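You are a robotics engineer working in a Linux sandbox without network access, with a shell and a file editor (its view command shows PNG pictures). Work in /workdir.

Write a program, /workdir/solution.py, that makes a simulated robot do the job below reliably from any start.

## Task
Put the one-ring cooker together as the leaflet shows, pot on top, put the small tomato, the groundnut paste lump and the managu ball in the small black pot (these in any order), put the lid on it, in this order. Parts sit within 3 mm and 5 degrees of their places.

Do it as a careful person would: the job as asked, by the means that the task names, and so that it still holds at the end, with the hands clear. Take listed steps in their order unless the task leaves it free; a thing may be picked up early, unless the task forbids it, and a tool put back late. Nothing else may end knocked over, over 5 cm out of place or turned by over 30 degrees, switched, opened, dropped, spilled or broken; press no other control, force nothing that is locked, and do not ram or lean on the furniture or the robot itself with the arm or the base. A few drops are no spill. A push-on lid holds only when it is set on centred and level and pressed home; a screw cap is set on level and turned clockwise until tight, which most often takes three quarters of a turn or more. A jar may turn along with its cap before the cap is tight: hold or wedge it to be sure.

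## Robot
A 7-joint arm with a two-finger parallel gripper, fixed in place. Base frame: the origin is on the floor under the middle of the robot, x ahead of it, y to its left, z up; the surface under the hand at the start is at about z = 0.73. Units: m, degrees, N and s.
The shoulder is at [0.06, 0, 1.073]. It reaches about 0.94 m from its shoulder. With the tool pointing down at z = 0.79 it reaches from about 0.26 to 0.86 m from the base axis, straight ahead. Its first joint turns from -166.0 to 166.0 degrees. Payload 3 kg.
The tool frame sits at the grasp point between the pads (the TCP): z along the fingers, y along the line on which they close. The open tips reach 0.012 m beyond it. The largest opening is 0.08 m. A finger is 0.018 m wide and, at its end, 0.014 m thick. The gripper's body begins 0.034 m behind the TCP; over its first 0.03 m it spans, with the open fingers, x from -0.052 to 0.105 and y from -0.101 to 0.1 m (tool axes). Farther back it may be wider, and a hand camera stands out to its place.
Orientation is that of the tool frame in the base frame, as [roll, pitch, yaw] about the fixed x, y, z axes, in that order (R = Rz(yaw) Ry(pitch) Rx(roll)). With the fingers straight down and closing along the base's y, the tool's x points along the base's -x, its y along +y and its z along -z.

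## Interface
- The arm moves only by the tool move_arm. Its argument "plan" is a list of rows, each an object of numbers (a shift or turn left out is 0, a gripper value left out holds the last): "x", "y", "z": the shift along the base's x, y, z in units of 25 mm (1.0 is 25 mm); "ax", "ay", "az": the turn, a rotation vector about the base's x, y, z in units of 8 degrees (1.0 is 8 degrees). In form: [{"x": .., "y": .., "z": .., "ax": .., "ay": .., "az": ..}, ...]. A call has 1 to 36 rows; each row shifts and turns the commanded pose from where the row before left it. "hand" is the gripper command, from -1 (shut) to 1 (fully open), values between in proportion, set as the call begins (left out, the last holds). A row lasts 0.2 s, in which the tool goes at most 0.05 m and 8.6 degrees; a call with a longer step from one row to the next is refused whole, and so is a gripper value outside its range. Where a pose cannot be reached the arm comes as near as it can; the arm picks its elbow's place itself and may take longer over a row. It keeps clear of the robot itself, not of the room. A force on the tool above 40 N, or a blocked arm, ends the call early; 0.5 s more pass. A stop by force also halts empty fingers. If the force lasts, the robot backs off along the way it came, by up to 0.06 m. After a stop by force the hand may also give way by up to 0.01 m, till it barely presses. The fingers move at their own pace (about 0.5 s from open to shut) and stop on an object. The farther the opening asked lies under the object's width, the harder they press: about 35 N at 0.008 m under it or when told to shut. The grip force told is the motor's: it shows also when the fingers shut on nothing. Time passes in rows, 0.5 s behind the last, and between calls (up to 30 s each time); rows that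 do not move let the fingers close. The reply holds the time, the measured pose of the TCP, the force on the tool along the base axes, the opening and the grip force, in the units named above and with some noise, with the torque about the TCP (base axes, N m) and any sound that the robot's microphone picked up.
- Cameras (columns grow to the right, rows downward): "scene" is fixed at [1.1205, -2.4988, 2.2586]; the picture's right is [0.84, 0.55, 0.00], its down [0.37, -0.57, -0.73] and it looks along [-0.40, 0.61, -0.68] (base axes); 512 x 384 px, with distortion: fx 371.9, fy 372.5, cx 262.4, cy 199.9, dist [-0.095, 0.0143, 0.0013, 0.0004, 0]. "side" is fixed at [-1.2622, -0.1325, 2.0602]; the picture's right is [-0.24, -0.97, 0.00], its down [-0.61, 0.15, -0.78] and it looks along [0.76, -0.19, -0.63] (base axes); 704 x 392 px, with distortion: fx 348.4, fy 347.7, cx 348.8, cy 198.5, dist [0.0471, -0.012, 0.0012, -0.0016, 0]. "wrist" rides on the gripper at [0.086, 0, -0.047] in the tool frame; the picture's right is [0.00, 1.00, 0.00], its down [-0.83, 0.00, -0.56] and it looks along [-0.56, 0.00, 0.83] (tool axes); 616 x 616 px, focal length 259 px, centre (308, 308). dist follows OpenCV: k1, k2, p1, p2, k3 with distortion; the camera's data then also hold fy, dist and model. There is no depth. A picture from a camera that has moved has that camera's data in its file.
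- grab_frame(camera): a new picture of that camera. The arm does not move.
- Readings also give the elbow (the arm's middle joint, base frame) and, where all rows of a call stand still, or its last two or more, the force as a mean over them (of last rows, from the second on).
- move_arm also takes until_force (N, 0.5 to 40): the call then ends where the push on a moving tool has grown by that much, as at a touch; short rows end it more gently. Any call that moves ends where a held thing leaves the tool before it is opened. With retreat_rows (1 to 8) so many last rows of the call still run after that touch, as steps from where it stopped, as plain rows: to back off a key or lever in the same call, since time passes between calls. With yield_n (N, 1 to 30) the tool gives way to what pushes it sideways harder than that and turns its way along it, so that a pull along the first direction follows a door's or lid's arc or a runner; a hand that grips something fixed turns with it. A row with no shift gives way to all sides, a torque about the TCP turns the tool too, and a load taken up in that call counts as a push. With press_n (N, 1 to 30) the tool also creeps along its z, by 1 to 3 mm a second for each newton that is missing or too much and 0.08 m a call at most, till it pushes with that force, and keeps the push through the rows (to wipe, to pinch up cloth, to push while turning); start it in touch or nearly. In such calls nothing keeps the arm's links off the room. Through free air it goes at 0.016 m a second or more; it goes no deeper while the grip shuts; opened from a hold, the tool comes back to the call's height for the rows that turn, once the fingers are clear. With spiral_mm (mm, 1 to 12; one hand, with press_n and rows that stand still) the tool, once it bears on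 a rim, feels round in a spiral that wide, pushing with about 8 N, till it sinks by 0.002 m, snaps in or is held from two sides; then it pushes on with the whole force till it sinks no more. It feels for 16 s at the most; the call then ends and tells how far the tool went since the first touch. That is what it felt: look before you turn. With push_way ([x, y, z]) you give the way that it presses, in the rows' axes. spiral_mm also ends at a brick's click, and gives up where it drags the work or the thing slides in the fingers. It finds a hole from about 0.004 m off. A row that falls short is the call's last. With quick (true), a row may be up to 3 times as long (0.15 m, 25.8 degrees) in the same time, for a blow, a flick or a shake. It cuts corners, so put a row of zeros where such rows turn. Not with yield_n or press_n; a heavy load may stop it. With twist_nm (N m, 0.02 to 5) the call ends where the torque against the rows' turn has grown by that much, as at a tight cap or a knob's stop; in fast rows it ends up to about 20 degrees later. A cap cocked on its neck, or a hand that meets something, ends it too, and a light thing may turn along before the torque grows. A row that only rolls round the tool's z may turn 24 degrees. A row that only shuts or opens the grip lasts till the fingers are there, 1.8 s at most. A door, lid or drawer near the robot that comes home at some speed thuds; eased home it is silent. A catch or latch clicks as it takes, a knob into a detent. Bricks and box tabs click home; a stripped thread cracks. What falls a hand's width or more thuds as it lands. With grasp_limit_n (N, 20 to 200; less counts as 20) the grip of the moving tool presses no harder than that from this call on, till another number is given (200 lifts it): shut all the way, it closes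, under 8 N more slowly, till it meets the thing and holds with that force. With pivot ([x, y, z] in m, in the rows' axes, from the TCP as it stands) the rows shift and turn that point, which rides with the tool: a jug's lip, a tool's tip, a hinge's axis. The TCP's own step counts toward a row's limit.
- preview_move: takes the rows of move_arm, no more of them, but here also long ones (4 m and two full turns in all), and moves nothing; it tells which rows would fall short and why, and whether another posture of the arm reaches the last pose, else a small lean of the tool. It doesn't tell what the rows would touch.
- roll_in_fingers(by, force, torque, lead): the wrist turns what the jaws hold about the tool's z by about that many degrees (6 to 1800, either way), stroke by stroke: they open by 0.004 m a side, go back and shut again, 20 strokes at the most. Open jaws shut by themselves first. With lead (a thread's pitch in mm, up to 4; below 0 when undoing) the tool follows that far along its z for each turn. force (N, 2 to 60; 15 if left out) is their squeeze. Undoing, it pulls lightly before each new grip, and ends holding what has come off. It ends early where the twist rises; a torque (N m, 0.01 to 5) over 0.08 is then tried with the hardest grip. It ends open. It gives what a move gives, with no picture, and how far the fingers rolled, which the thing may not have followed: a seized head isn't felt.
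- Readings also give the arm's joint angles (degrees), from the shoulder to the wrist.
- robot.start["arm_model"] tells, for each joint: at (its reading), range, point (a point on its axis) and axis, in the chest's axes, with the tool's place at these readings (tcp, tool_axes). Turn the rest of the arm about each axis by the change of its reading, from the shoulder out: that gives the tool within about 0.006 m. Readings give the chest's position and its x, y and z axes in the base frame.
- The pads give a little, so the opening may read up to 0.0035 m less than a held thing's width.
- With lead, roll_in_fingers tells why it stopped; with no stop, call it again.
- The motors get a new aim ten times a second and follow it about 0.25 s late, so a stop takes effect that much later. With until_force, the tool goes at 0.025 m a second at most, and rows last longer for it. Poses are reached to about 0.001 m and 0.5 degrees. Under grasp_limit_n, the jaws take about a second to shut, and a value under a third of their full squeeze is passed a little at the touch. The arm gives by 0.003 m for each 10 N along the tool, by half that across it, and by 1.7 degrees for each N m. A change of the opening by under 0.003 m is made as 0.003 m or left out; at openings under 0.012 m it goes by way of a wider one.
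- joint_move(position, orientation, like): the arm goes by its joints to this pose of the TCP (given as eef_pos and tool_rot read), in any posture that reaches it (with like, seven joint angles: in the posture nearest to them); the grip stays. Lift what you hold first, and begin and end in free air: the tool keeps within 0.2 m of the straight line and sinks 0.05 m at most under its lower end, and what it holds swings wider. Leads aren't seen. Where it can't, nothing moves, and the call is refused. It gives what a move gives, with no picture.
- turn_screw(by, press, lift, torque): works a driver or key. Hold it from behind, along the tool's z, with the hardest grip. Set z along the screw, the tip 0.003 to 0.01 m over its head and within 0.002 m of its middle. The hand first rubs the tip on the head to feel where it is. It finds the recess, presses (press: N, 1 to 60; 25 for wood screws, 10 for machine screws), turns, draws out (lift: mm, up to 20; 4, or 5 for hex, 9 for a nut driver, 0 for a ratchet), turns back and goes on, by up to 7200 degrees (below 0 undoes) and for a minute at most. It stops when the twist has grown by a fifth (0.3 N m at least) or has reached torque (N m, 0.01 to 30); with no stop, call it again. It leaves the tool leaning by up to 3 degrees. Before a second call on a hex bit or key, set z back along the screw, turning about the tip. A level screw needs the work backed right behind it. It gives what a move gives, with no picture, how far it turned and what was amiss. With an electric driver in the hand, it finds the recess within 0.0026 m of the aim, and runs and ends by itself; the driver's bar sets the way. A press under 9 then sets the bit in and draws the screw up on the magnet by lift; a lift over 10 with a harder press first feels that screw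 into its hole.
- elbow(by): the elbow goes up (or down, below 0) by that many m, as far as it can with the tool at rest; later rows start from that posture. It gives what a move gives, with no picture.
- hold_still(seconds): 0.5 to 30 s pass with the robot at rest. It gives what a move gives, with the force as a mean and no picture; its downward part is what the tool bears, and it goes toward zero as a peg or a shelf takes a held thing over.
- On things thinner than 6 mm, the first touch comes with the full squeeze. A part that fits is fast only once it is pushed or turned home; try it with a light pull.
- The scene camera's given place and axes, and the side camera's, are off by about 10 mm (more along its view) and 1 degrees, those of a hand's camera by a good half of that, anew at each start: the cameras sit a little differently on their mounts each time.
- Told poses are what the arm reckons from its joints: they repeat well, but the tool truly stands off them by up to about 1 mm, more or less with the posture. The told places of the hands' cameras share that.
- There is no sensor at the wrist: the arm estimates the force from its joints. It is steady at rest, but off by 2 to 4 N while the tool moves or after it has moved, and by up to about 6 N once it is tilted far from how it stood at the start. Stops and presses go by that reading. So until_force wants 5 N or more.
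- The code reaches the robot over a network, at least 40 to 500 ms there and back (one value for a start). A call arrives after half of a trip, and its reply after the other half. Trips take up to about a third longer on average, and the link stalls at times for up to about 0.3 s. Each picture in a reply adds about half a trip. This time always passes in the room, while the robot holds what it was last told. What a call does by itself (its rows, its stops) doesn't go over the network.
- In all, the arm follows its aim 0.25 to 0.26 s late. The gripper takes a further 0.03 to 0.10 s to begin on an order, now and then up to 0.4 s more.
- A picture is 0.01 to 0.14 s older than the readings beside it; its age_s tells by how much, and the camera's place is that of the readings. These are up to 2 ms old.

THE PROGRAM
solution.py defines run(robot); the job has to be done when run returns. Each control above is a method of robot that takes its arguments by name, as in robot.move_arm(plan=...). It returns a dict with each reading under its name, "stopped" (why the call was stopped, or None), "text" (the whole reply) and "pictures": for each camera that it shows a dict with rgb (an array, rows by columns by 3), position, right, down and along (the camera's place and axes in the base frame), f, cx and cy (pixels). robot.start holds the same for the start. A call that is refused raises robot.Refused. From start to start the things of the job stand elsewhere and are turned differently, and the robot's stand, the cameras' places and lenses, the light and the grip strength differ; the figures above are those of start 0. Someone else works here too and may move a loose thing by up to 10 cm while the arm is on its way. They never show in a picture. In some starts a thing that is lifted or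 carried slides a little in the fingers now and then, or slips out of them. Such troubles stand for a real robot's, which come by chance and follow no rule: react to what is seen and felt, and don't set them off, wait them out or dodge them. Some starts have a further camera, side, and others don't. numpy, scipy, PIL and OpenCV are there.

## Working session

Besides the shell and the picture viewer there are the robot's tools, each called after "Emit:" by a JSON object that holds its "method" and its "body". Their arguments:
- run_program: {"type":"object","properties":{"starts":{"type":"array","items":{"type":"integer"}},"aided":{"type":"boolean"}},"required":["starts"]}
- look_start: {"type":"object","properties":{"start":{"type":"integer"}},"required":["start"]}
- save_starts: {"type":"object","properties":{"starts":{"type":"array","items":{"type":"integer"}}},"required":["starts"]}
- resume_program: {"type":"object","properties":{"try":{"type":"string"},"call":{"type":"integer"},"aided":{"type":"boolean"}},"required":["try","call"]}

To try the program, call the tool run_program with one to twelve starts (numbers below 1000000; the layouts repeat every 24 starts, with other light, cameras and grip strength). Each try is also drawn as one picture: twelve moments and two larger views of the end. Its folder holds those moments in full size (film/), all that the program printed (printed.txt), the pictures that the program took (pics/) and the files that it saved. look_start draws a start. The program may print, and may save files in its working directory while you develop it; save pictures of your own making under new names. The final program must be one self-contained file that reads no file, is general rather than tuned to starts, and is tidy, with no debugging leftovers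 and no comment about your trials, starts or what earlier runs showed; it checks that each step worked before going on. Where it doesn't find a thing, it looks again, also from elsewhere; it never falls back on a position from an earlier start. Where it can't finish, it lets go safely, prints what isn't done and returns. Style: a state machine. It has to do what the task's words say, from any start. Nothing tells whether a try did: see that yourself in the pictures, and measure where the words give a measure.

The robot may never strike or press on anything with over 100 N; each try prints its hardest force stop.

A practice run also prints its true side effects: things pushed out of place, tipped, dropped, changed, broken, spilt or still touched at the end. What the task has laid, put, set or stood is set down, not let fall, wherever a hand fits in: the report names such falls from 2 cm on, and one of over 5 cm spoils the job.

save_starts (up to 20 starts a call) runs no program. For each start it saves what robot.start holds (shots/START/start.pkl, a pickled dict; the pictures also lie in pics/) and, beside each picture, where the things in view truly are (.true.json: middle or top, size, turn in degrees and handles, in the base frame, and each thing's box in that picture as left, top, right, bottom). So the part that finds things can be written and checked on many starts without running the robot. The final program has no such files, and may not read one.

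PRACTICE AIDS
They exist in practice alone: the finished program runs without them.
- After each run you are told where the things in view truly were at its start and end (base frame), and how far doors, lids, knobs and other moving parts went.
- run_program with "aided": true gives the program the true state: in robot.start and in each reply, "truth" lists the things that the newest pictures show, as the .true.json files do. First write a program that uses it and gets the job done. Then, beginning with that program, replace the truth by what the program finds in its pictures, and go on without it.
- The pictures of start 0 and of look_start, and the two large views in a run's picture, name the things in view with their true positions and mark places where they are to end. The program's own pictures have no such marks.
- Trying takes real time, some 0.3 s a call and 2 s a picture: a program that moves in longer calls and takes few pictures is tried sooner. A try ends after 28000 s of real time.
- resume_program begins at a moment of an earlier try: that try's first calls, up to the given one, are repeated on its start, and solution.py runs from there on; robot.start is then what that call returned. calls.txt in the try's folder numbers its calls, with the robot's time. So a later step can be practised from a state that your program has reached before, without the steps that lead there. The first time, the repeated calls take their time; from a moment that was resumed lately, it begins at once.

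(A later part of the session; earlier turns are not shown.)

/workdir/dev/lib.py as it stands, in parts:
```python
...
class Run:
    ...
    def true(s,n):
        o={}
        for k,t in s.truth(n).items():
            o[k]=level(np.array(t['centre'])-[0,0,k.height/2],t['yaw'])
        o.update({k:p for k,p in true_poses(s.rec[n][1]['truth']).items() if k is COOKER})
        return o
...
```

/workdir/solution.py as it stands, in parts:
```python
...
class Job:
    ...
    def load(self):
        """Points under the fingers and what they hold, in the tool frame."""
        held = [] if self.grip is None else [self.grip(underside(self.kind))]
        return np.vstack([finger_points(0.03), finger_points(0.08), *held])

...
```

```bash
cd /workdir; ls runs | tail -12 | tr '\n' ' '; grep -l grasp_limit runs/*/solution.py | tr '\n' ' '; python3 dev/t_food.py 018 2>&1 | cut -c1-260 | head -60
```

```text
018_start107 018_start96 018_start97 018_start98 018_start99 019_start75 020_start75 021_start75 022_start75 024_start101 024_start109 024_start98 018_start100
    48.4>48.9/0.1 47.1>46.8/0.8 45.8>46.0/0.4 44.5>43.2/1.3! 43.2>43.4/1.4 (43.4/0.7) (43.4/1.1) (43.4/1.0) (43.4/0.8) (52.5/0.1) (52.5/0.0) set_down -> VERIFY 
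018_start101
018_start102
    48.4>48.6/0.0 47.1>46.9/0.3 45.8>46.0/1.0 44.5>44.2/1.2! 43.2>42.9/0.1! 41.9>41.8/0.0! 40.6>40.7/1.8 (40.7/2.7) (40.7/2.3) (40.7/3.0) (40.7/2.6) (52.8/0.1) (52.8/0.1) set_down -> VERIFY 
018_start103
    48.4>48.1/0.2 47.1>47.4/0.4 45.8>45.7/0.9! 44.5>43.7/2.0! (44.5/1.2) (44.5/1.7) (44.5/0.9) (44.5/0.7) (52.6/0.1) (52.6/0.1) set_down -> VERIFY 
018_start104
    48.4>48.2/0.1 47.1>47.2/0.0 45.8>45.5/7.6 (45.9/0.1) (45.9/0.0) set_down -> RECOVER
    48.4>47.9/0.2 47.1>46.9/0.5 45.8>45.5/0.1! 44.5>37.3/9.5! (44.9/1.1) (44.6/0.1) set_down -> RECOVER
    48.4>48.5/0.0 47.1>46.5/0.1 45.8>45.5/0.1 44.5>44.6/0.0 43.2>41.3/1.5 (44.6/0.0) (44.6/0.0) set_down -> RECOVER
    48.4>47.9/0.0 47.1>46.9/0.0 45.8>45.9/0.0 44.5>44.2/0.0 43.2>43.2/0.4 41.9>40.9/2.2! (40.6/1.7) (40.6/1.4) (40.6/1.3) (40.6/1.4) (52.5/0.1) (52.5/0.0) set_down -> VERIFY 
018_start105
    48.4>48.1/0.6 47.1>47.5/0.4 45.8>46.0/1.4 (46.0/1.2) (46.0/1.2) (46.0/1.2) (46.0/1.6) (52.9/0.0) (52.9/0.1) set_down -> VERIFY 
018_start106
    48.4>48.1/0.1 47.1>47.0/0.2 45.8>44.0/1.2 44.5>44.3/1.5! (44.3/1.6) (44.3/0.9) (44.3/0.9) (44.3/1.0) (53.2/0.2) (53.2/0.0) set_down -> VERIFY 
018_start107
    48.4>48.8/0.3 47.1>47.3/1.4! (47.3/1.4) (47.3/1.5) (47.3/1.1) (47.3/1.3) (54.1/0.1) (54.1/0.0) set_down -> VERIFY 
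018_start96
    48.4>48.5/0.4 47.1>46.1/0.6! 45.8>45.1/1.3! 44.5>44.6/2.1! (44.6/1.9) (44.6/1.5) (44.6/1.8) (44.6/2.0) (52.8/0.0) (52.8/0.0) set_down -> VERIFY 
018_start97
    48.4>48.8/0.1 47.1>46.9/0.5 45.8>43.9/1.5 (43.9/1.1) (43.9/1.0) (43.9/0.9) (43.9/1.2) (53.1/0.1) (53.1/0.0) set_down -> VERIFY 
018_start98
018_start99
    48.4>48.0/0.0 47.1>47.0/0.0 45.8>45.5/0.3 44.5>43.4/1.0! 43.2>43.0/0.1! 41.9>42.0/0.0! 40.6>40.1/1.4! (40.8/1.3) (40.8/0.7) (40.8/1.5) (40.8/1.2) (52.8/0.0) (52.8/0.1) set_down -> VERIFY 
```

```bash
cd /workdir; cat runs/022_start75/solution.py | head -50; cat runs/021_start75/printed.txt | head -20 | cut -c1-200; cat runs/020_start75/printed.txt | head -30 | cut -c1-200;  cat runs/019_start75/printed.txt | head -30 | cut -c1-200; python3 - <<'E'
import json
for t in json.load(open('/workdir/shots/0/pics/000_scene.true.json')) if isinstance(json.load(open('/workdir/shots/0/pics/000_scene.true.json')),list) else json.load(open('/workdir/shots/0/pics/000_scene.true.json'))['things']:
    if any(k in t['name'] for k in('paste','tomato','managu')): print(t)
E
```

```text
import numpy as np
def run(robot):
    def h(w,n=1): return robot.move_arm(plan=[{}]*n,hand=float(w/40-1))
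    def z(d,step): n=int(abs(d)/step); return robot.move_arm(plan=[{'z':d/n/25}]*n+[{},{}])
    def s(a): return f"{a['opening']*1000:.1f}/{a['finger_force']}{'!' if a['stopped'] else ''} z{a['eef_pos'][2]*1000:.1f} F{a['force'][2]}"
    w0=47.5 if robot.start["eef_pos"][0]>0.52 else 51
    for w in w0-np.array([-1,0,1,2,3,4,5,2,1]):
        h(60); z(20,5); a=h(w); o=[f"{w}: {a['opening']*1000:.1f}"]
        o.append(s(z(-12,3)))
        o.append(s(z(-4,1))); o.append(s(z(-4,1)))
        o.append(s(robot.hold_still(seconds=1.5)))
        o.append('up '+s(z(8,2))); o.append(s(robot.hold_still(seconds=3)))
        z(-8,2)
        print(' | '.join(o))
    h(60)
48.5: 48.4 | 48.4/0.1 z772.1 F0.0 | 48.4/0.2 z767.9 F-1.0 | 48.4/0.1 z763.9 F-1.0 | 48.4/0.0 z764.0 F-1.1 | up 48.4/0.1 z771.7 F-1.3 | 48.4/0.0 z771.7 F-1.5
47.5: 47.3 | 47.3/0.1 z771.4 F-0.2 | 47.3/0.2 z767.8 F0.6 | 47.3/0.1 z763.9 F0.3 | 47.3/0.2 z764.0 F0.5 | up 47.3/0.1 z771.5 F-0.6 | 47.3/0.0 z771.5 F-0.7
46.5: 46.4 | 46.6/0.3 z771.4 F0.4 | 46.6/0.7 z767.7 F0.1 | 46.6/0.3 z763.3 F0.2 | 46.6/0.7 z763.3 F-0.1 | up 46.6/0.1 z771.9 F-1.6 | 46.6/0.6 z771.9 F-1.7
45.5: 45.7 | 45.5/1.4 z771.3 F0.1 | 45.7/1.8 z768.4 F2.3 | 45.7/2.2 z763.9 F2.6 | 45.9/2.1 z763.9 F2.2 | up 45.9/1.4 z771.3 F-1.3 | 45.9/1.9 z771.3 F-1.3
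44.5: 44.8 | 45.2/2.0 z771.0 F-0.5 | 45.2/2.0 z768.8 F2.1 | 45.4/3.0 z765.0 F4.0 | 45.4/2.2 z765.0 F4.2 | up 45.4/3.3 z771.3 F-1.4 | 45.4/3.0 z771.3 F-1.3
43.5: 43.4 | 44.1/2.1 z772.2 F3.0 | 44.5/2.6 z769.2 F2.7 | 44.3/5.2 z765.3 F5.0 | 44.3/5.1 z765.3 F5.0 | up 44.5/5.6 z771.2 F-1.6 | 44.5/5.6 z771.2 F-1.6
42.5: 42.5 | 43.6/2.5 z772.7 F4.5 | 43.7/4.0 z770.1 F4.9 | 43.6/5.9 z767.0 F8.3 | 43.6/5.8 z767.0 F8.1 | up 43.7/6.1 z771.6 F-1.7 | 43.7/6.3 z771.6 F-1.6
45.5: 45.7 | 45.7/0.1 z771.5 F-0.1 | 45.7/0.6 z767.2 F0.0 | 45.9/1.4 z763.7 F0.1 | 45.7/1.7 z763.7 F0.1 | up 45.9/1.3 z771.3 F-0.7 | 45.9/1.6 z771.3 F-0.7
46.5: 47.0 | 47.0/0.0 z771.4 F0.1 | 47.0/0.1 z767.6 F0.0 | 47.0/0.1 z763.6 F-0.1 | 47.0/0.1 z763.6 F0.1 | up 47.0/0.0 z771.4 F-1.7 | 47.0/0.0 z771.4 F-1.5
48: 47.9 | 47.9/0.1 z769.6 F0.8 | 47.9/0.1 z765.6 F0.8 | 47.9/0.0 z761.5 F-0.7 | 47.9/0.1 z761.6 F-0.8 | up 47.9/0.1 z769.2 F-1.8 | 47.9/0.1 z769.2 F-1.7
47: 46.8 | 46.8/0.1 z769.0 F0.7 | 46.8/0.1 z765.9 F0.6 | 46.8/0.1 z761.9 F-0.5 | 46.8/0.0 z761.9 F-0.4 | up 46.8/0.1 z769.2 F-2.0 | 46.8/0.0 z769.2 F-1.8
46: 45.7 | 45.7/0.0 z769.6 F-0.3 | 46.1/0.8 z765.8 F0.9 | 45.9/0.9 z761.5 F-0.3 | 45.9/0.8 z761.5 F-0.5 | up 45.7/0.0 z769.5 F-1.3 | 45.7/0.0 z769.4 F-1.2
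45: 44.8 | 45.0/0.4 z768.9 F-0.4 | 45.4/0.9 z765.9 F0.5 | 45.2/0.7 z761.2 F0.0 | 45.2/0.6 z761.2 F-0.4 | up 45.2/0.3 z768.9 F-2.2 | 45.2/0.4 z768.9 F-2.3
44: 44.1 | 44.5/0.0 z769.4 F-0.1 | 44.6/2.4 z766.7 F3.7 | 44.5/0.7 z761.5 F-0.6 | 44.5/0.6 z761.5 F-0.6 | up 44.5/0.2 z769.7 F-2.5 | 44.5/0.5 z769.7 F-2.4
43: 43.4 | 43.0/1.6 z769.4 F1.6 | 43.7/2.8 z767.3 F4.9 | 43.0/1.0 z761.6 F1.4 | 43.2/1.1 z761.6 F1.1 | up 43.0/1.2! z769.7 F-1.2 | 43.0/1.3 z769.5 F-1.4
42: 42.1 | 42.3/0.2 z770.3 F0.0 | 42.1/1.8 z766.1 F1.5 | 42.1/2.0 z762.4 F2.5 | 42.3/2.0 z762.3 F2.1 | up 42.1/1.6 z769.4 F-1.9 | 42.1/1.2 z769.4 F-1.7
44: 44.3 | 44.3/0.2 z769.8 F0.3 | 43.9/0.5 z765.7 F-0.2 | 43.9/1.5 z761.7 F1.6 | 43.9/0.6 z761.6 F1.0 | up 43.9/1.0 z769.5 F-2.0 | 43.9/1.1 z769.4 F-2.1
45: 44.8 | 44.8/0.0 z769.6 F-0.5 | 45.2/0.5 z766.1 F0.6 | 45.2/0.4 z761.7 F1.3 | 45.2/0.6 z761.7 F1.0 | up 45.2/0.1 z769.5 F-1.1 | 45.2/0.6 z769.5 F-1.2
46: 46.1 | 46.1/0.0 z770.1 F-0.6 | 46.1/0.1 z765.8 F0.0 | 46.3/0.3 z762.2 F0.2 | 46.3/0.5 z762.2 F0.1 | up 46.1/0.0 z769.7 F-1.4 | 46.1/0.0 z769.7 F-1.5
49.00>49.3/0.1,49.3/0.2  48.75>48.4/0.0,48.4/0.1  48.50>48.4/0.1,48.4/0.1  48.25>48.4/0.0,48.4/0.0  48.00>48.4/0.0,48.4/0.1  47.75>47.5/0.3,47.5/0.3  47.50>47.7/0.4,47.7/0.3  47.25>46.1/3.5,46.1/3.3  
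steps 53.00>54.2/0.2  52.50>54.2/0.1  52.00>51.1/0.1  51.50>51.1/0.1  51.00>51.1/0.0  50.50>51.1/0.2  50.00>51.1/0.1  49.50>51.1/0.0  49.00>48.1/0.0  48.50>48.1/0.0  48.00>48.1/0.1  47.50>48.1/0.0  47
{'name': 'small tomato', 'centre': [0.39, 0.244, 0.757], 'size': [0.049, 0.049, 0.037], 'yaw': -159.0, 'tilt': 0, 'foot_top_z': [0.738, 0.775], 'box': [366, 105, 372, 111]}
{'name': 'groundnut paste lump', 'centre': [0.389, 0.404, 0.755], 'size': [0.05, 0.047, 0.034], 'yaw': 91.0, 'tilt': 0, 'foot_top_z': [0.738, 0.772]}
{'name': 'managu ball', 'centre': [0.39, 0.323, 0.758], 'size': [0.054, 0.052, 0.04], 'yaw': 91.0, 'tilt': 0, 'foot_top_z': [0.738, 0.778], 'box': [369, 102, 376, 107]}
```

```bash
cd /workdir; wc -l src/*.py; cat src/f_job.py
```

```text
  125 src/a_geometry.py
  129 src/b_models.py
  328 src/c_vision.py
  290 src/d_plan.py
   84 src/e_arm.py
  521 src/f_job.py
 1477 total

# ------------------------------------------------------------------ the job

class State(Enum):
    FIND_COOKER = auto()
    SURVEY = auto()
    CHOOSE = auto()
    SEARCH = auto()
    APPROACH = auto()
    NUDGE = auto()
    GRASP = auto()
    CARRY = auto()
    SET_DOWN = auto()
    VERIFY = auto()
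    RECOVER = auto()
    FINISH = auto()
    END = auto()


HIGH = TABLE + 0.39
HOVER = 0.05
BARE = ('table', 'leaf')
TIGHT = 5.0
VISITS = {State.FIND_COOKER: 2, State.SEARCH: 8, State.APPROACH: 16, State.NUDGE: 4, State.CARRY: 12, State.VERIFY: 5}


class Job:
    """The state machine. Each state is a method of the same name that returns the next state."""

    def __init__(self, robot):
        self.arm, self.lens = Arm(robot), Lens()
        self.ways = ways_to_hold()
        self.poses, self.clutter = {}, None
        self.done, self.visits = [], Counter()
        self.kind = None    # the thing being worked on
        self.way = None     # how it is to be held
        self.grip = None    # its pose in the tool frame while it is held
        self.origin = None  # the hand's pose where it was taken
        self.failed = []    # poses of the hand that the arm did not get to

    def run(self):
        state = State.FIND_COOKER
        while state is not State.END:
            self.visits[state, self.kind] += 1
            if self.visits[state, self.kind] > VISITS.get(state, np.inf):
                state = State.FINISH
            try:
                state = getattr(self, state.name.lower())()
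            except self.arm.robot.Refused as refusal:
                print(f'Refused: {refusal}')
                state = State.END if state is State.FINISH else State.FINISH
        missing = [kind.name for kind in JOB if kind not in self.done]
        print('Not in place: ' + ', '.join(missing) if missing else 'The cooker is built, the pot is filled and covered.')

    # -------------------------------------------------------------- states

    def find_cooker(self):
        self.arm.go(self.arm.tool.raised(max(0, HIGH - self.arm.tool.p[2])), hand=1.0)
        views = []
        for heading in (np.clip(azimuth(self.arm.tool.p), -60, 60), 0, -45, -80, 45, 80):
            if not self.arm.go(hand_pose(polar(heading, 0.45, HIGH), heading)):
                break
            views.append(self.arm.picture(self.lens))
            self.lens.table = table_colour(views)
            if self.lens.table is None:
                continue
            for likeness, pose in spot(views[-1:], COOKER, polar(heading, 0.6, TABLE), 0.5, TABLE, BARE):
                facing_away = level(pose.p, azimuth(pose.p) + wrap(pose.yaw - azimuth(pose.p), 90))
                poses = fit(views[-1:], {COOKER: facing_away}, {COOKER: Leeway((0.02, 0.02, 0.01), (1e-3, 1e-3, 5))}, 0.015)
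                if likeness > 0.25 and agreement(views[-1:], COOKER, poses)[0] > 0.75:
                    self.poses = {COOKER: level([*poses[COOKER].p[:2], TABLE], poses[COOKER].yaw)}
                    return State.SURVEY
        return State.FIND_COOKER

    def survey(self):
        """Looks over the table, calibrates the camera on the cooker and finds everything else."""
        views = self.overview()
        cooker = self.poses[COOKER].p
        for spin in (100, -80):
            if self.arm.go(looking_at(cooker + DECK * UP, 0.25, azimuth(cooker) + spin)):
                views.append(self.arm.picture(self.lens))
        if len(views) < 5:
            return State.FINISH
        self.lens.table = table_colour(views)
        self.poses = fit(views, self.poses, {COOKER: resting(COOKER)}, 0.015, calibrate=True)
        if agreement(views, COOKER, self.poses)[0] < 0.7:
            self.lens.mount = Pose(np.zeros(3))
            return State.FIND_COOKER
        self.lens.calibrated = True
        for view in views:
            view.mask_hand()
        for kind in JOB:
            self.locate(views[:6], kind, self.workplace(), 0.55, anywhere=False)
        rigid = {kind: resting(kind) for kind in self.poses if kind not in FOODS}
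        self.poses = fit(views, self.poses, rigid, 0.002, calibrate=True)
        self.clutter = Clutter(self.workplace())
        for view in views:
            self.clutter.carve(view, self.poses)
        self.clutter.forget(self.poses)
        self.clutter.lean_leaflet(self.poses[COOKER])
        return State.CHOOSE

    def choose(self):
        self.kind, self.failed = next((kind for kind in JOB if kind not in self.done), None), []
        if self.kind is None:
            return State.FINISH
        return State.APPROACH if self.kind in self.poses else State.SEARCH

    def search(self):
        """Looks for the thing round the place where it was last, then all over the table."""
        last = self.poses.pop(self.kind, None)
        if last is not None:
            ground = np.array([*last.p[:2], TABLE + 0.03])
            if self.locate(self.look_round(ground, 0.33, 3), self.kind, ground, 0.25):
                return State.APPROACH
        self.arm.go(self.arm.tool.raised(max(0, HIGH - self.arm.tool.p[2])))
        if self.locate(self.overview(), self.kind, self.workplace(), 0.6):
            return State.APPROACH
        return State.SEARCH

    def approach(self):
        """Comes down over the thing in two steps, and looks each time whether it is still there."""
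        if self.kind in FOODS and in_pot(self.poses[self.kind], self.poses[POT]):
            return State.VERIFY
        self.way = self.plan()
        if self.way is None:
            return State.SEARCH
        for height in (0.10, 0.04):
            before = self.poses[self.kind]
            above = (before @ self.way.hand).raised(height)
            if not self.travel(above, hand=grip_command(self.way.opening)):
                self.failed.append(above)
                return State.RECOVER
            if not self.track([self.look()], self.kind):
                return State.SEARCH
            if gap(before.p, self.poses[self.kind].p) > 0.005 or before.angle_to(self.poses[self.kind]) > 6:
                return State.APPROACH
        if not self.has_room(self.poses[self.kind] @ self.way.hand):
            self.failed.append(above)
            return State.APPROACH
        return State.GRASP if self.way.drag is None else State.NUDGE

    def nudge(self):
        """Draws a thing out of a tight corner with the shut fingertips on its top."""
        pose = self.poses[self.kind]
        hand = pose @ self.way.hand
        if not self.touch_down(hand, 0.01):
            self.failed.append(hand)
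            return State.RECOVER
        pressing = self.arm.tool.raised(-0.0015)
        self.arm.go(pressing, pressing.moved(self.way.drag), pace=0.003, until_force=20)
        self.poses[self.kind] = pose.moved((self.arm.tool.p - pressing.p) * [1, 1, 0])
        self.arm.go(self.arm.tool.raised(0.05), pace=0.015)
        return State.APPROACH

    def grasp(self):
        hand = self.poses[self.kind] @ self.way.hand
        if not (self.take_gently(hand) if self.kind in FOODS else self.take_firmly(hand)):
            self.failed.append(hand)
            self.arm.set_opening(self.way.opening)
            return State.RECOVER
        self.grip, self.origin = self.way.grip, self.arm.tool
        return State.CARRY

    def carry(self):
        if not self.arm.go(self.arm.tool.raised(0.02), pace=0.005):
            return State.RECOVER
        cost, landing = self.best_landing(self.grip.inverse(), self.terrain(self.kind), self.arm.tool)
        if cost == np.inf:
            return State.FINISH
        if not (self.travel(landing.raised(HOVER), pace=0.025) and self.has_room(landing)):
            self.failed.append(landing)
            return State.RECOVER
        return State.SET_DOWN

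    def set_down(self):
        """Lines the held thing up over its place by sight, lowers it until it is there and lets go."""
        if not (self.lower_food() if self.kind in FOODS else self.lower_part()):
            return State.RECOVER
        self.poses[self.kind], self.grip = self.arm.tool @ self.grip, None
        self.arm.set_opening(max(self.arm.opening + 0.007, release_opening(self.kind)))
        self.arm.go(self.arm.tool.raised(0.03), pace=0.005)
        self.arm.go(self.arm.tool.raised(0.06))
        return State.VERIFY

    def verify(self):
        """Measures where the thing has come to rest; what is not in its place is taken again."""
        kind = self.kind
        if kind in FOODS:
            views = self.look_round(self.poses[POT].p + 0.03 * UP, 0.26, 1, pitches=(30, 22))
            self.measure(views, (COOKER, POT))
            for each in [other for other in FOODS if other in self.done] + [kind]:
                inside = self.locate(views, each, self.poses[POT].p, 0.06) and in_pot(self.poses[each], self.poses[POT])
            if not inside:
                return State.SEARCH
            if not self.seated(POT, 0.0028):
                self.done.remove(POT)
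        else:
            views = self.look_round(self.poses[kind].p + kind.height / 2 * UP, 0.13 + kind.radius, 2)
            self.measure(views, SEATS[kind].parents)
            self.poses[kind] = level([*self.poses[kind].p[:2], seat(kind, self.poses, 0).p[2]], self.poses[kind].yaw)
            if not self.track(views, kind):
                return State.SEARCH
            if not self.seated(kind, 0.0018 if self.visits[State.VERIFY, kind] < 3 else 0.0027):
                return State.APPROACH
        self.done.append(kind)
        return State.CHOOSE

    def recover(self):
        """After a move that failed: backs off, and finds out whether the thing is still in the hand."""
        was_held = self.grip is not None
        if was_held:
            self.poses[self.kind] = self.arm.tool @ self.grip
        self.arm.go(self.arm.tool.raised(0.04), pace=0.015)
        if not was_held:
            return State.APPROACH
        if self.still_held(self.look()):
            if self.visits[State.SET_DOWN, self.kind]:
                self.track(self.look_round(self.poses[COOKER].p + DECK * UP, 0.33, 2, pitches=(0,)), COOKER)
            return State.CARRY
        self.grip, self.failed = None, []
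        self.arm.set_opening(0.08)
        return State.SEARCH

    def finish(self):
        """Puts back what is still held and takes the hand clear."""
        if self.grip is not None:
            if self.travel(self.origin.raised(0.02), pace=0.025):
                self.arm.go(self.origin.raised(-0.002), pace=0.001, until_force=5)
            else:
                self.arm.go(self.arm.tool.raised(TABLE - self.arm.tool.p[2]), pace=0.002, until_force=5)
            self.grip = None
            self.arm.set_opening(release_opening(self.kind))
        self.arm.go(self.arm.tool.raised(max(0, HIGH - 0.07 - self.arm.tool.p[2])))
        heading = azimuth(self.arm.tool.p)
        self.arm.go(hand_pose(polar(heading, 0.45, HIGH), heading + 45))
        return State.END

    # -------------------------------------------------------------- looking

    def workplace(self):
        return self.poses[COOKER]([-0.1, 0, 0])

    def overview(self):
        """Pictures of the table from the robot's side and from above its far part."""
        heading, radius = azimuth(self.poses[COOKER].p), gap(self.poses[COOKER].p, SHOULDER)
        near = [hand_pose(polar(heading + off, 0.45, HIGH), heading + off) for off in (-33, 0, 33)]
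        far = [hand_pose(polar(heading + off, min(radius + 0.04, 0.82), HIGH - 0.06), heading + off + 180, 30)
               for off in (23, 0, -23)]
        return [self.arm.picture(self.lens) for pose in near + far if self.arm.go(pose)]

    def look(self):
        """Takes a picture, and notes from it what is free and whether anything has been moved."""
        view = self.arm.picture(self.lens)
        if self.grip is not None:
            self.poses[self.kind] = self.arm.tool @ self.grip
        for kind in [kind for kind in self.poses if kind is not self.kind and kind not in self.done]:
            share, tried = agreement([view], kind, self.poses)
            if tried > 50 and share < 0.2:
                self.locate([view], kind, self.poses[kind].p, 0.13, anywhere=False)
        self.clutter.carve(view, self.poses)
        return view

    def look_round(self, point, distance, count, pitches=(0, 15, 30)):
        """Pictures of a point from so many different sides."""
        terrain, views, spins = self.terrain(None if self.grip is None else self.kind), [], []
        options = [(spin, looking_at(point, distance + farther, spin, pitch), 30 * farther + 0.02 * abs(pitch - pitches[0]))
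                   for spin, pitch, farther in product(azimuth(point) + np.arange(-90, 181, 15), pitches, (0, 0.05, 0.1))]
        options = [(spin, pose, cost + terrain.cost(pose.raised(-0.02), 0.08)) for spin, pose, cost in options
                   if stretch(pose) < FULL_STRETCH and terrain.shortfall(pose(self.load()))[-1] < 0]
        for _ in range(count):
            now = course(self.arm.tool)[3]
            rated = [(cost + 0.005 * abs(spin - now), spin, pose) for spin, pose, cost in options
                     if cost < np.inf and all(abs(spin - other) > 70 for other in spins)]
            if rated:
                _, spin, pose = min(rated, key=lambda option: option[0])
                spins.append(spin)
                if self.travel(pose):
                    views.append(self.look())
        return views or [self.look()]

    def rests(self, kind, anywhere):
        """What the thing may lie on: (height, colours round it, the thing that bounds the place)."""
        rests = [(TABLE + BOARD, ('white', 'table'), None)] if kind in FOODS else []
        if kind not in FOODS or anywhere:
            rests.append((TABLE, BARE, None))
        if anywhere:
            rests.append((TABLE + DECK, ('brown', 'red', 'black', 'table'), COOKER))
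            if kind in FOODS and POT in self.poses:
                rests.append((self.poses[POT].p[2] + POT_FLOOR, tuple(set(PAINTS) - {kind.marks[0][0]}), POT))
            if kind in SEATS and all(parent in self.poses for parent in SEATS[kind].parents):
                rests.append((seat(kind, self.poses, 0).p[2], ('brown', 'red', 'black', 'table'), COOKER))
        return rests

    def sightings(self, views, kind, near, within, anywhere):
        """Where the thing shows within a distance of a point: [(share of its outline, pose)], the likeliest first."""
        found = []
        for height, ground, holder in self.rests(kind, anywhere) if views else []:
            for likeness, pose in spot(views, kind, near, within, height, ground):
                if likeness < (0.3 if kind in FOODS else 0.1):
                    continue
                if holder and gap(pose.p, self.poses[holder].p) > holder.radius:
                    continue
                for leeway, trust in [(resting(kind), 1)] + [(askew(kind), 0.8)] * (anywhere and len(views) > 1):
                    poses = fit(views, self.poses | {kind: pose}, {kind: leeway}, 0.006)
                    share = agreement(views, kind, poses)[0]
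                    if share > enough(kind) and not (kind in (CROWN, CAP) and has_bore(views, kind, poses[kind])):
                        found.append((share * trust * np.sqrt(likeness), share, poses[kind]))
        return [option[1:] for option in sorted(found, key=lambda option: -option[0])]

    def locate(self, views, kind, near, within, anywhere=True, better_than=0):
        """Finds the thing within a distance of a point. True if it was found."""
        for share, pose in self.sightings(views, kind, near, within, anywhere):
            if share > better_than:
                self.shift(kind, pose)
                if self.clutter:
                    self.clutter.forget({kind: self.poses[kind]})
                return True
        return False

    def shift(self, kind, pose):
        """Notes a thing's new pose; what stands on the cooker goes with it."""
        if kind is COOKER:
            pose = level(pose.p, self.poses[COOKER].yaw + wrap(pose.yaw - self.poses[COOKER].yaw, 90))
            for part in self.done:
                self.poses[part] = pose @ self.poses[COOKER].inverse() @ self.poses[part]
        self.poses[kind] = pose

    def track(self, views, kind):
        """Measures a thing that should be about where it was, or else looks close by. True if it was seen."""
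        guesses = [(self.poses[kind], resting(kind), 0.006, 0), (self.poses[kind], askew(kind), 0.006, 0.08)]
        share, pose = best_fit(views, self.poses, kind, guesses[:len(views)])
        share *= paint_share(views, kind, pose) > 0.2
        if share < 0.75 and self.locate(views, kind, self.poses[kind].p, 0.13, len(views) > 1, better_than=share + 0.1):
            return True
        if share > enough(kind):
            self.shift(kind, pose)
        return share > enough(kind)

    def measure(self, views, kinds):
        """Makes the poses of things that stand still more exact, as far as they show."""
        for kind in kinds:
            leeway = Leeway((0.001, 0.001, 1e-5), (1e-3, 1e-3, 1) if kind.period else NO_TURN)
            poses = fit(views, self.poses, {kind: leeway}, 0.003)
            share, tried = agreement(views, kind, poses)
            if share > enough(kind) and tried > 30:
                old, new = self.poses[kind], poses[kind]
                trust = 0.25 if kind is COOKER and self.done else 1  # only its ring is sharp, and that gets covered
                self.shift(kind, level(old.p + trust * (new.p - old.p), old.yaw + trust * wrap(new.yaw - old.yaw)))

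    def seated(self, kind, tolerance):
        pose = self.poses[kind]
        place = seat(kind, self.poses, pose.yaw)
        twist = abs(wrap(pose.yaw - place.yaw)) if kind.period else 0
        return gap(pose.p, place.p) < tolerance and abs(pose.p[2] - place.p[2]) < 0.0025 and max(pose.tilt, twist) < 3.5

    def still_held(self, view):
        """Whether the thing is in the hand; if so, its pose there is measured."""
        kind = self.kind
        if kind not in FOODS and self.arm.opening < 0.5 * HELD_WIDTH[kind]:
            return False
        give = {POT: (2, 0.5, 4), **dict.fromkeys(FOODS, NO_TURN)}.get(kind, (0.3, 0.5, 1))
        steady = Leeway((0.0012, 0.0008, 0.001), give, view.tool)
        slid = Leeway((0.004, 0.001, 0.005), NO_TURN if kind in FOODS else (give[0], 6, 5), view.tool)
        guesses = [(view.tool @ level(np.zeros(3), twist) @ self.grip, *trial)
                   for twist in ((0, -4, 4) if kind is POT else (0,))
                   for trial in ((steady, 0.002, 0), (slid, 0.006 + 0.08 * kind.radius, 0.12))]
        share, pose = best_fit([view], self.poses, kind, guesses)
        if kind in FOODS and self.arm.squeeze < 0.5 and paint_share([view], kind, pose) < 0.4:
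            return False
        if share > enough(kind) - 0.15:
            self.poses[kind] = by_its_teeth(view, pose) if kind is CROWN else pose
            self.grip = view.tool.inverse() @ self.poses[kind]
        return True

    # -------------------------------------------------------------- planning and moving

    def terrain(self, without=None):
        return Terrain(self.clutter, {kind: pose for kind, pose in self.poses.items() if kind is not without})

    def shunned(self, tool):
        """A cost for poses like those that the arm did not get to."""
        return 4 * sum(gap(tool.p, other.p) < 0.03 and tool.angle_to(other) < 20 for other in self.failed)

    def best_landing(self, hand, terrain, start):
        spin = course(start)[3]
        rated = [(cost + self.shunned(tool) + 0.004 * abs(course(tool)[3] - spin), tool)
                 for cost, tool in landings(self.kind, hand, self.poses, terrain) if cost < np.inf]
        return min(rated, key=lambda option: option[0], default=(np.inf, None))

    def rated_ways(self, ways, pose, terrain):
        """The ways to bring the hand to a thing with their costs, the best first."""
        tools = [pose @ way.hand for way in ways]
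        costs = [way.cost + terrain.cost(tool, way.opening) + self.shunned(tool) for way, tool in zip(ways, tools)]
        return sorted(zip(costs, ways), key=lambda option: option[0])

    def plan(self):
        """The way to hold the thing that leaves most room, both where it lies and where it is to go."""
        terrain, pose = self.terrain(self.kind), self.poses[self.kind]
        rated = self.rated_ways(self.ways[self.kind], pose, terrain)
        if rated[0][0] > TIGHT and self.kind in (CROWN, CAP, LID) and pose.p[2] < TABLE + 0.005:
            way = self.plan_drag(rated[0][0], terrain)
            if way is not None:
                return way
        lowest, best = np.inf, None
        for cost, way in rated[:1 if self.kind in FOODS else 120]:
            if cost >= lowest:
                break
            cost += self.best_landing(way.grip.inverse(), terrain, pose @ way.hand)[0]
            if cost < lowest:
                lowest, best = cost, way
        return best

    def plan_drag(self, present, terrain):
        """A way to draw the thing over free table to where a grasp costs less than at present, or None."""
        kind, pose, middle = self.kind, self.poses[self.kind], self.workplace()
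        goals, shares = [], np.linspace(0.2, 1, 5)
        for length, heading in product((0.03, 0.06, 0.09), range(0, 360, 30)):
            drag = length * unit(heading)
            free = all(terrain.shortfall(pose(kind.points) + share * drag)[0] < 0 for share in shares)
            if free and gap(pose.p + drag, middle) < gap(pose.p, middle) + 0.02:
                goals.append((self.rated_ways(self.ways[kind][1::6], pose.moved(drag), terrain)[0][0] + 15 * length, drag))
        ways = self.rated_ways([*presses(kind)], pose, terrain)[:40]
        options = [(after + max(cost, *(terrain.cost((pose @ way.hand).moved(share * drag), 0) for share in shares)), way, drag)
                   for after, drag in sorted(goals, key=lambda goal: goal[0])[:5] for cost, way in ways]
        cost, way, drag = min(options, key=lambda option: option[0], default=(np.inf, None, None))
        return Grasp(way.hand, 0, cost, drag=drag) if cost < present else None

    def has_room(self, target):
        """Whether the arm, with its elbow as it stands, will keep clear of things at a pose."""
        points = arm_points(target, [swivel(self.arm.tool, self.arm.elbow)])
        return self.terrain(self.kind).shortfall(points)[0] < 0.004

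    def load(self):
        """Points under the fingers and what they hold, in the tool frame."""
        held = [] if self.grip is None else [self.grip(underside(self.kind))]
        return np.vstack([finger_points(0.03), finger_points(0.08), *held])

    def travel(self, target, pace=0.04, **options):
        """Goes to a pose: up, across over everything on the way, and down."""
        start, load = self.arm.tool, self.load()
        if gap(start.p, target.p) < 0.006 and start.angle_to(target) < 7:
            return self.arm.go(target, pace=min(pace, 0.02), **options)
        terrain = self.terrain(None if self.grip is None else self.kind)
        height = max(pose.p[2] + terrain.shortfall(np.vstack([arm_points(pose, (-40, -20, 0, 20, 40)), pose(load)]))[-1]
                     for pose in between(start, target, np.linspace(0, 1, 40)))
        stops = [pose.raised(max(0, height - pose.p[2])) for pose in (start, target)]
        if not self.arm.go(*stops, pace=pace, **options):
            return False
        self.arm.raise_elbow()
        return height <= target.p[2] or self.arm.go(target, pace=pace)

    def touch_down(self, hand, slack):
        """Lowers the hand till it bears on something. True if that is at most `slack` above the pose."""
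        above = hand.raised(0.012)
        if not (self.arm.go(above, pace=0.005, until_force=12) and self.arm.settle(above)):
            return False
        self.arm.go(self.arm.tool.raised(-0.02), pace=0.001, until_force=5)
        return self.arm.stopped and self.arm.tool.p[2] - hand.p[2] < slack

    def take_firmly(self, hand):
        if not (self.arm.go(hand.raised(0.033), hand, pace=0.004, until_force=8) and self.arm.settle(hand)):
            return False
        self.arm.set_opening(0)
        return abs(self.arm.opening - HELD_WIDTH[self.kind]) < 0.003

    def take_gently(self, hand):
        """Slides the fingers down over a food, a little narrower each time, until it sits lightly between them."""
        widest, squeeze = FOOD_HOLD[self.kind]
        above = hand.raised(0.02)
        if not (self.arm.go(hand.raised(0.033), above, pace=0.004, until_force=8) and self.arm.settle(above)):
            return False
        for opening in widest - 0.00094 * np.arange(11):
            self.arm.set_opening(opening)
            self.arm.go(hand, pace=0.002, until_force=10)
            if self.arm.tool.p[2] > hand.p[2] + 0.004:
                return False
            if self.arm.squeeze > squeeze:
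                return True
            self.arm.set_opening(opening + 0.005)
            self.arm.go(above, pace=0.01)
        return False

    def lower_part(self):
        """True if the part has come to bear at the height of its seat."""
        kind = self.kind
        for _ in range(3):
            view = self.look()
            if not self.still_held(view):
                return False
            self.measure([view], SEATS[kind].parents)
            hand = seat(kind, self.poses, (view.tool @ self.grip).yaw) @ self.grip.inverse()
            if self.arm.near(hand.raised(HOVER), 0.005, 2) or not self.arm.go(hand.raised(HOVER), pace=0.01):
                break
        slack = 0.003 if self.visits[State.SET_DOWN, kind] < 3 else 0.008
        return self.touch_down(hand, slack) and self.arm.opening > 0.5 * HELD_WIDTH[kind]

    def lower_food(self):
        view = self.look()
        if not self.still_held(view):
            return False
        self.measure([view], (COOKER, POT))
        cost, hand = self.best_landing(self.grip.inverse(), self.terrain(self.kind), self.arm.tool)
        if cost == np.inf or not self.travel(hand.raised(HOVER), pace=0.01):
            return False
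        if self.arm.go(hand.raised(0.012), pace=0.004, until_force=7):
            self.arm.go(hand.raised(-0.0015), pace=0.0015, until_force=5)
        return self.arm.tool.p[2] - hand.p[2] < 0.012


def enough(kind):
    """The share of a thing's outline that has to be seen for it to count as found."""
    return 0.6 if kind in (CROWN, CAP, LID) else 0.45


def underside(kind):
    return np.vstack([kind.points, lattice((-1, 1), (-1, 1), 0, 0.25) * kind.radius * 0.7])


def run(robot):
    Job(robot).run()
```

```bash
cd /workdir; cat src/e_arm.py
```

```text
# ------------------------------------------------------------------ the arm

class Arm:
    """Moves the robot between poses and keeps its last readings."""

    def __init__(self, robot):
        self.robot, self.bias, self.misfits = robot, np.zeros(3), []
        self.note(robot.start)
        camera = camera_pose(robot.start['pictures']['wrist'])
        self.mount = Pose(CAMERA, self.tool.R.T @ camera.R)
        self.align(camera)

    def note(self, reply):
        self.told = Pose(np.array(reply['eef_pos']), Rotation.from_euler('xyz', reply['tool_rot'], degrees=True).as_matrix())
        self.tool, self.elbow = Pose(self.told.p + self.bias, self.told.R), np.array(reply['elbow'])
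        self.opening, self.squeeze = reply['opening'], reply['finger_force']
        self.stopped = bool(reply['stopped']) or 'leant on' in reply['text']

    def align(self, camera):
        """Fits the camera's place on the hand and the bias of the arm's readings to how the two have disagreed."""
        self.misfits.append(np.c_[self.told.R, np.eye(3, 2), camera.p - self.told(CAMERA)])
        rows, misfit = np.hsplit(np.vstack(self.misfits), [5])
        offsets = np.linalg.solve(rows.T @ rows + 0.03 * np.eye(5), rows.T @ misfit)[:, 0]
        self.mount.p, self.bias = CAMERA + offsets[:3], np.r_[offsets[3:], 0]

    def follow(self, path, **options):
        """Runs through the poses, one to a row, and comes to rest. False if it was stopped."""
        rows = []
        for before, after in zip([self.tool, *path], path):
            rotation = Rotation.from_matrix(after.R @ before.R.T).as_rotvec(degrees=True)
            values = [*(after.p - before.p) / 0.025, *rotation / 8]
            rows.append(dict(zip(('x', 'y', 'z', 'ax', 'ay', 'az'), map(float, values))))
        rows += [{}, {}]
        for first in range(0, len(rows), 36):
            self.note(self.robot.move_arm(plan=rows[first:first + 36], **options))
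            if self.stopped:
                return False
        return True

    def go(self, *targets, pace=0.04, **options):
        """Goes through the targets, at most `pace` metres to a row. True if it arrived."""
        path = []
        for start, end in zip([self.tool, *targets], targets):
            a, b = course(start), course(end)
            length = np.linalg.norm((b - a)[:3] * [np.radians(max(a[1], b[1])), 1, 1])
            turning = abs(b[3] - a[3]) + np.linalg.norm((b - a)[4:])
            steps = np.ones(int(max(length / pace, turning / 7.5)) + 1)
            if len(steps) > 1 and pace > 0.005:
                steps = np.r_[0.5, steps[1:], 0.5]
            path += between(start, end, np.cumsum(steps) / steps.sum())
        return self.follow(path, **options) and self.near(targets[-1], 0.004, 2.5)

    def near(self, target, distance, angle):
        return np.linalg.norm(self.tool.p - target.p) < distance and self.tool.angle_to(target) < angle

    def settle(self, target):
        """Takes out what is left of the way to a pose; the joints stick, so whole corrections overshoot."""
        for _ in range(4):
            if self.near(target, 0.0007, 0.6):
                break
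            if not self.follow(between(self.tool, target, [0.7])):
                return False
        return self.near(target, 0.002, 1.5)

    def raise_elbow(self):
        """Brings the elbow back to the top of its circle, for which the moves are planned."""
        if abs(swivel(self.tool, self.elbow)) > 12:
            self.note(self.robot.elbow(by=0.2))

    def set_opening(self, width):
        self.note(self.robot.move_arm(plan=[{}] * 3, hand=grip_command(width)))

    def picture(self, lens):
        picture = self.robot.grab_frame(camera='wrist')['pictures']['wrist']
        if not lens.calibrated:
            self.align(camera_pose(picture))
        self.tool = camera_pose(picture) @ self.mount.inverse()
        return View(picture, self.tool, self.opening, lens)


def grip_command(width):
    return float(np.clip(width / 0.04 - 1, -1, 1))
```

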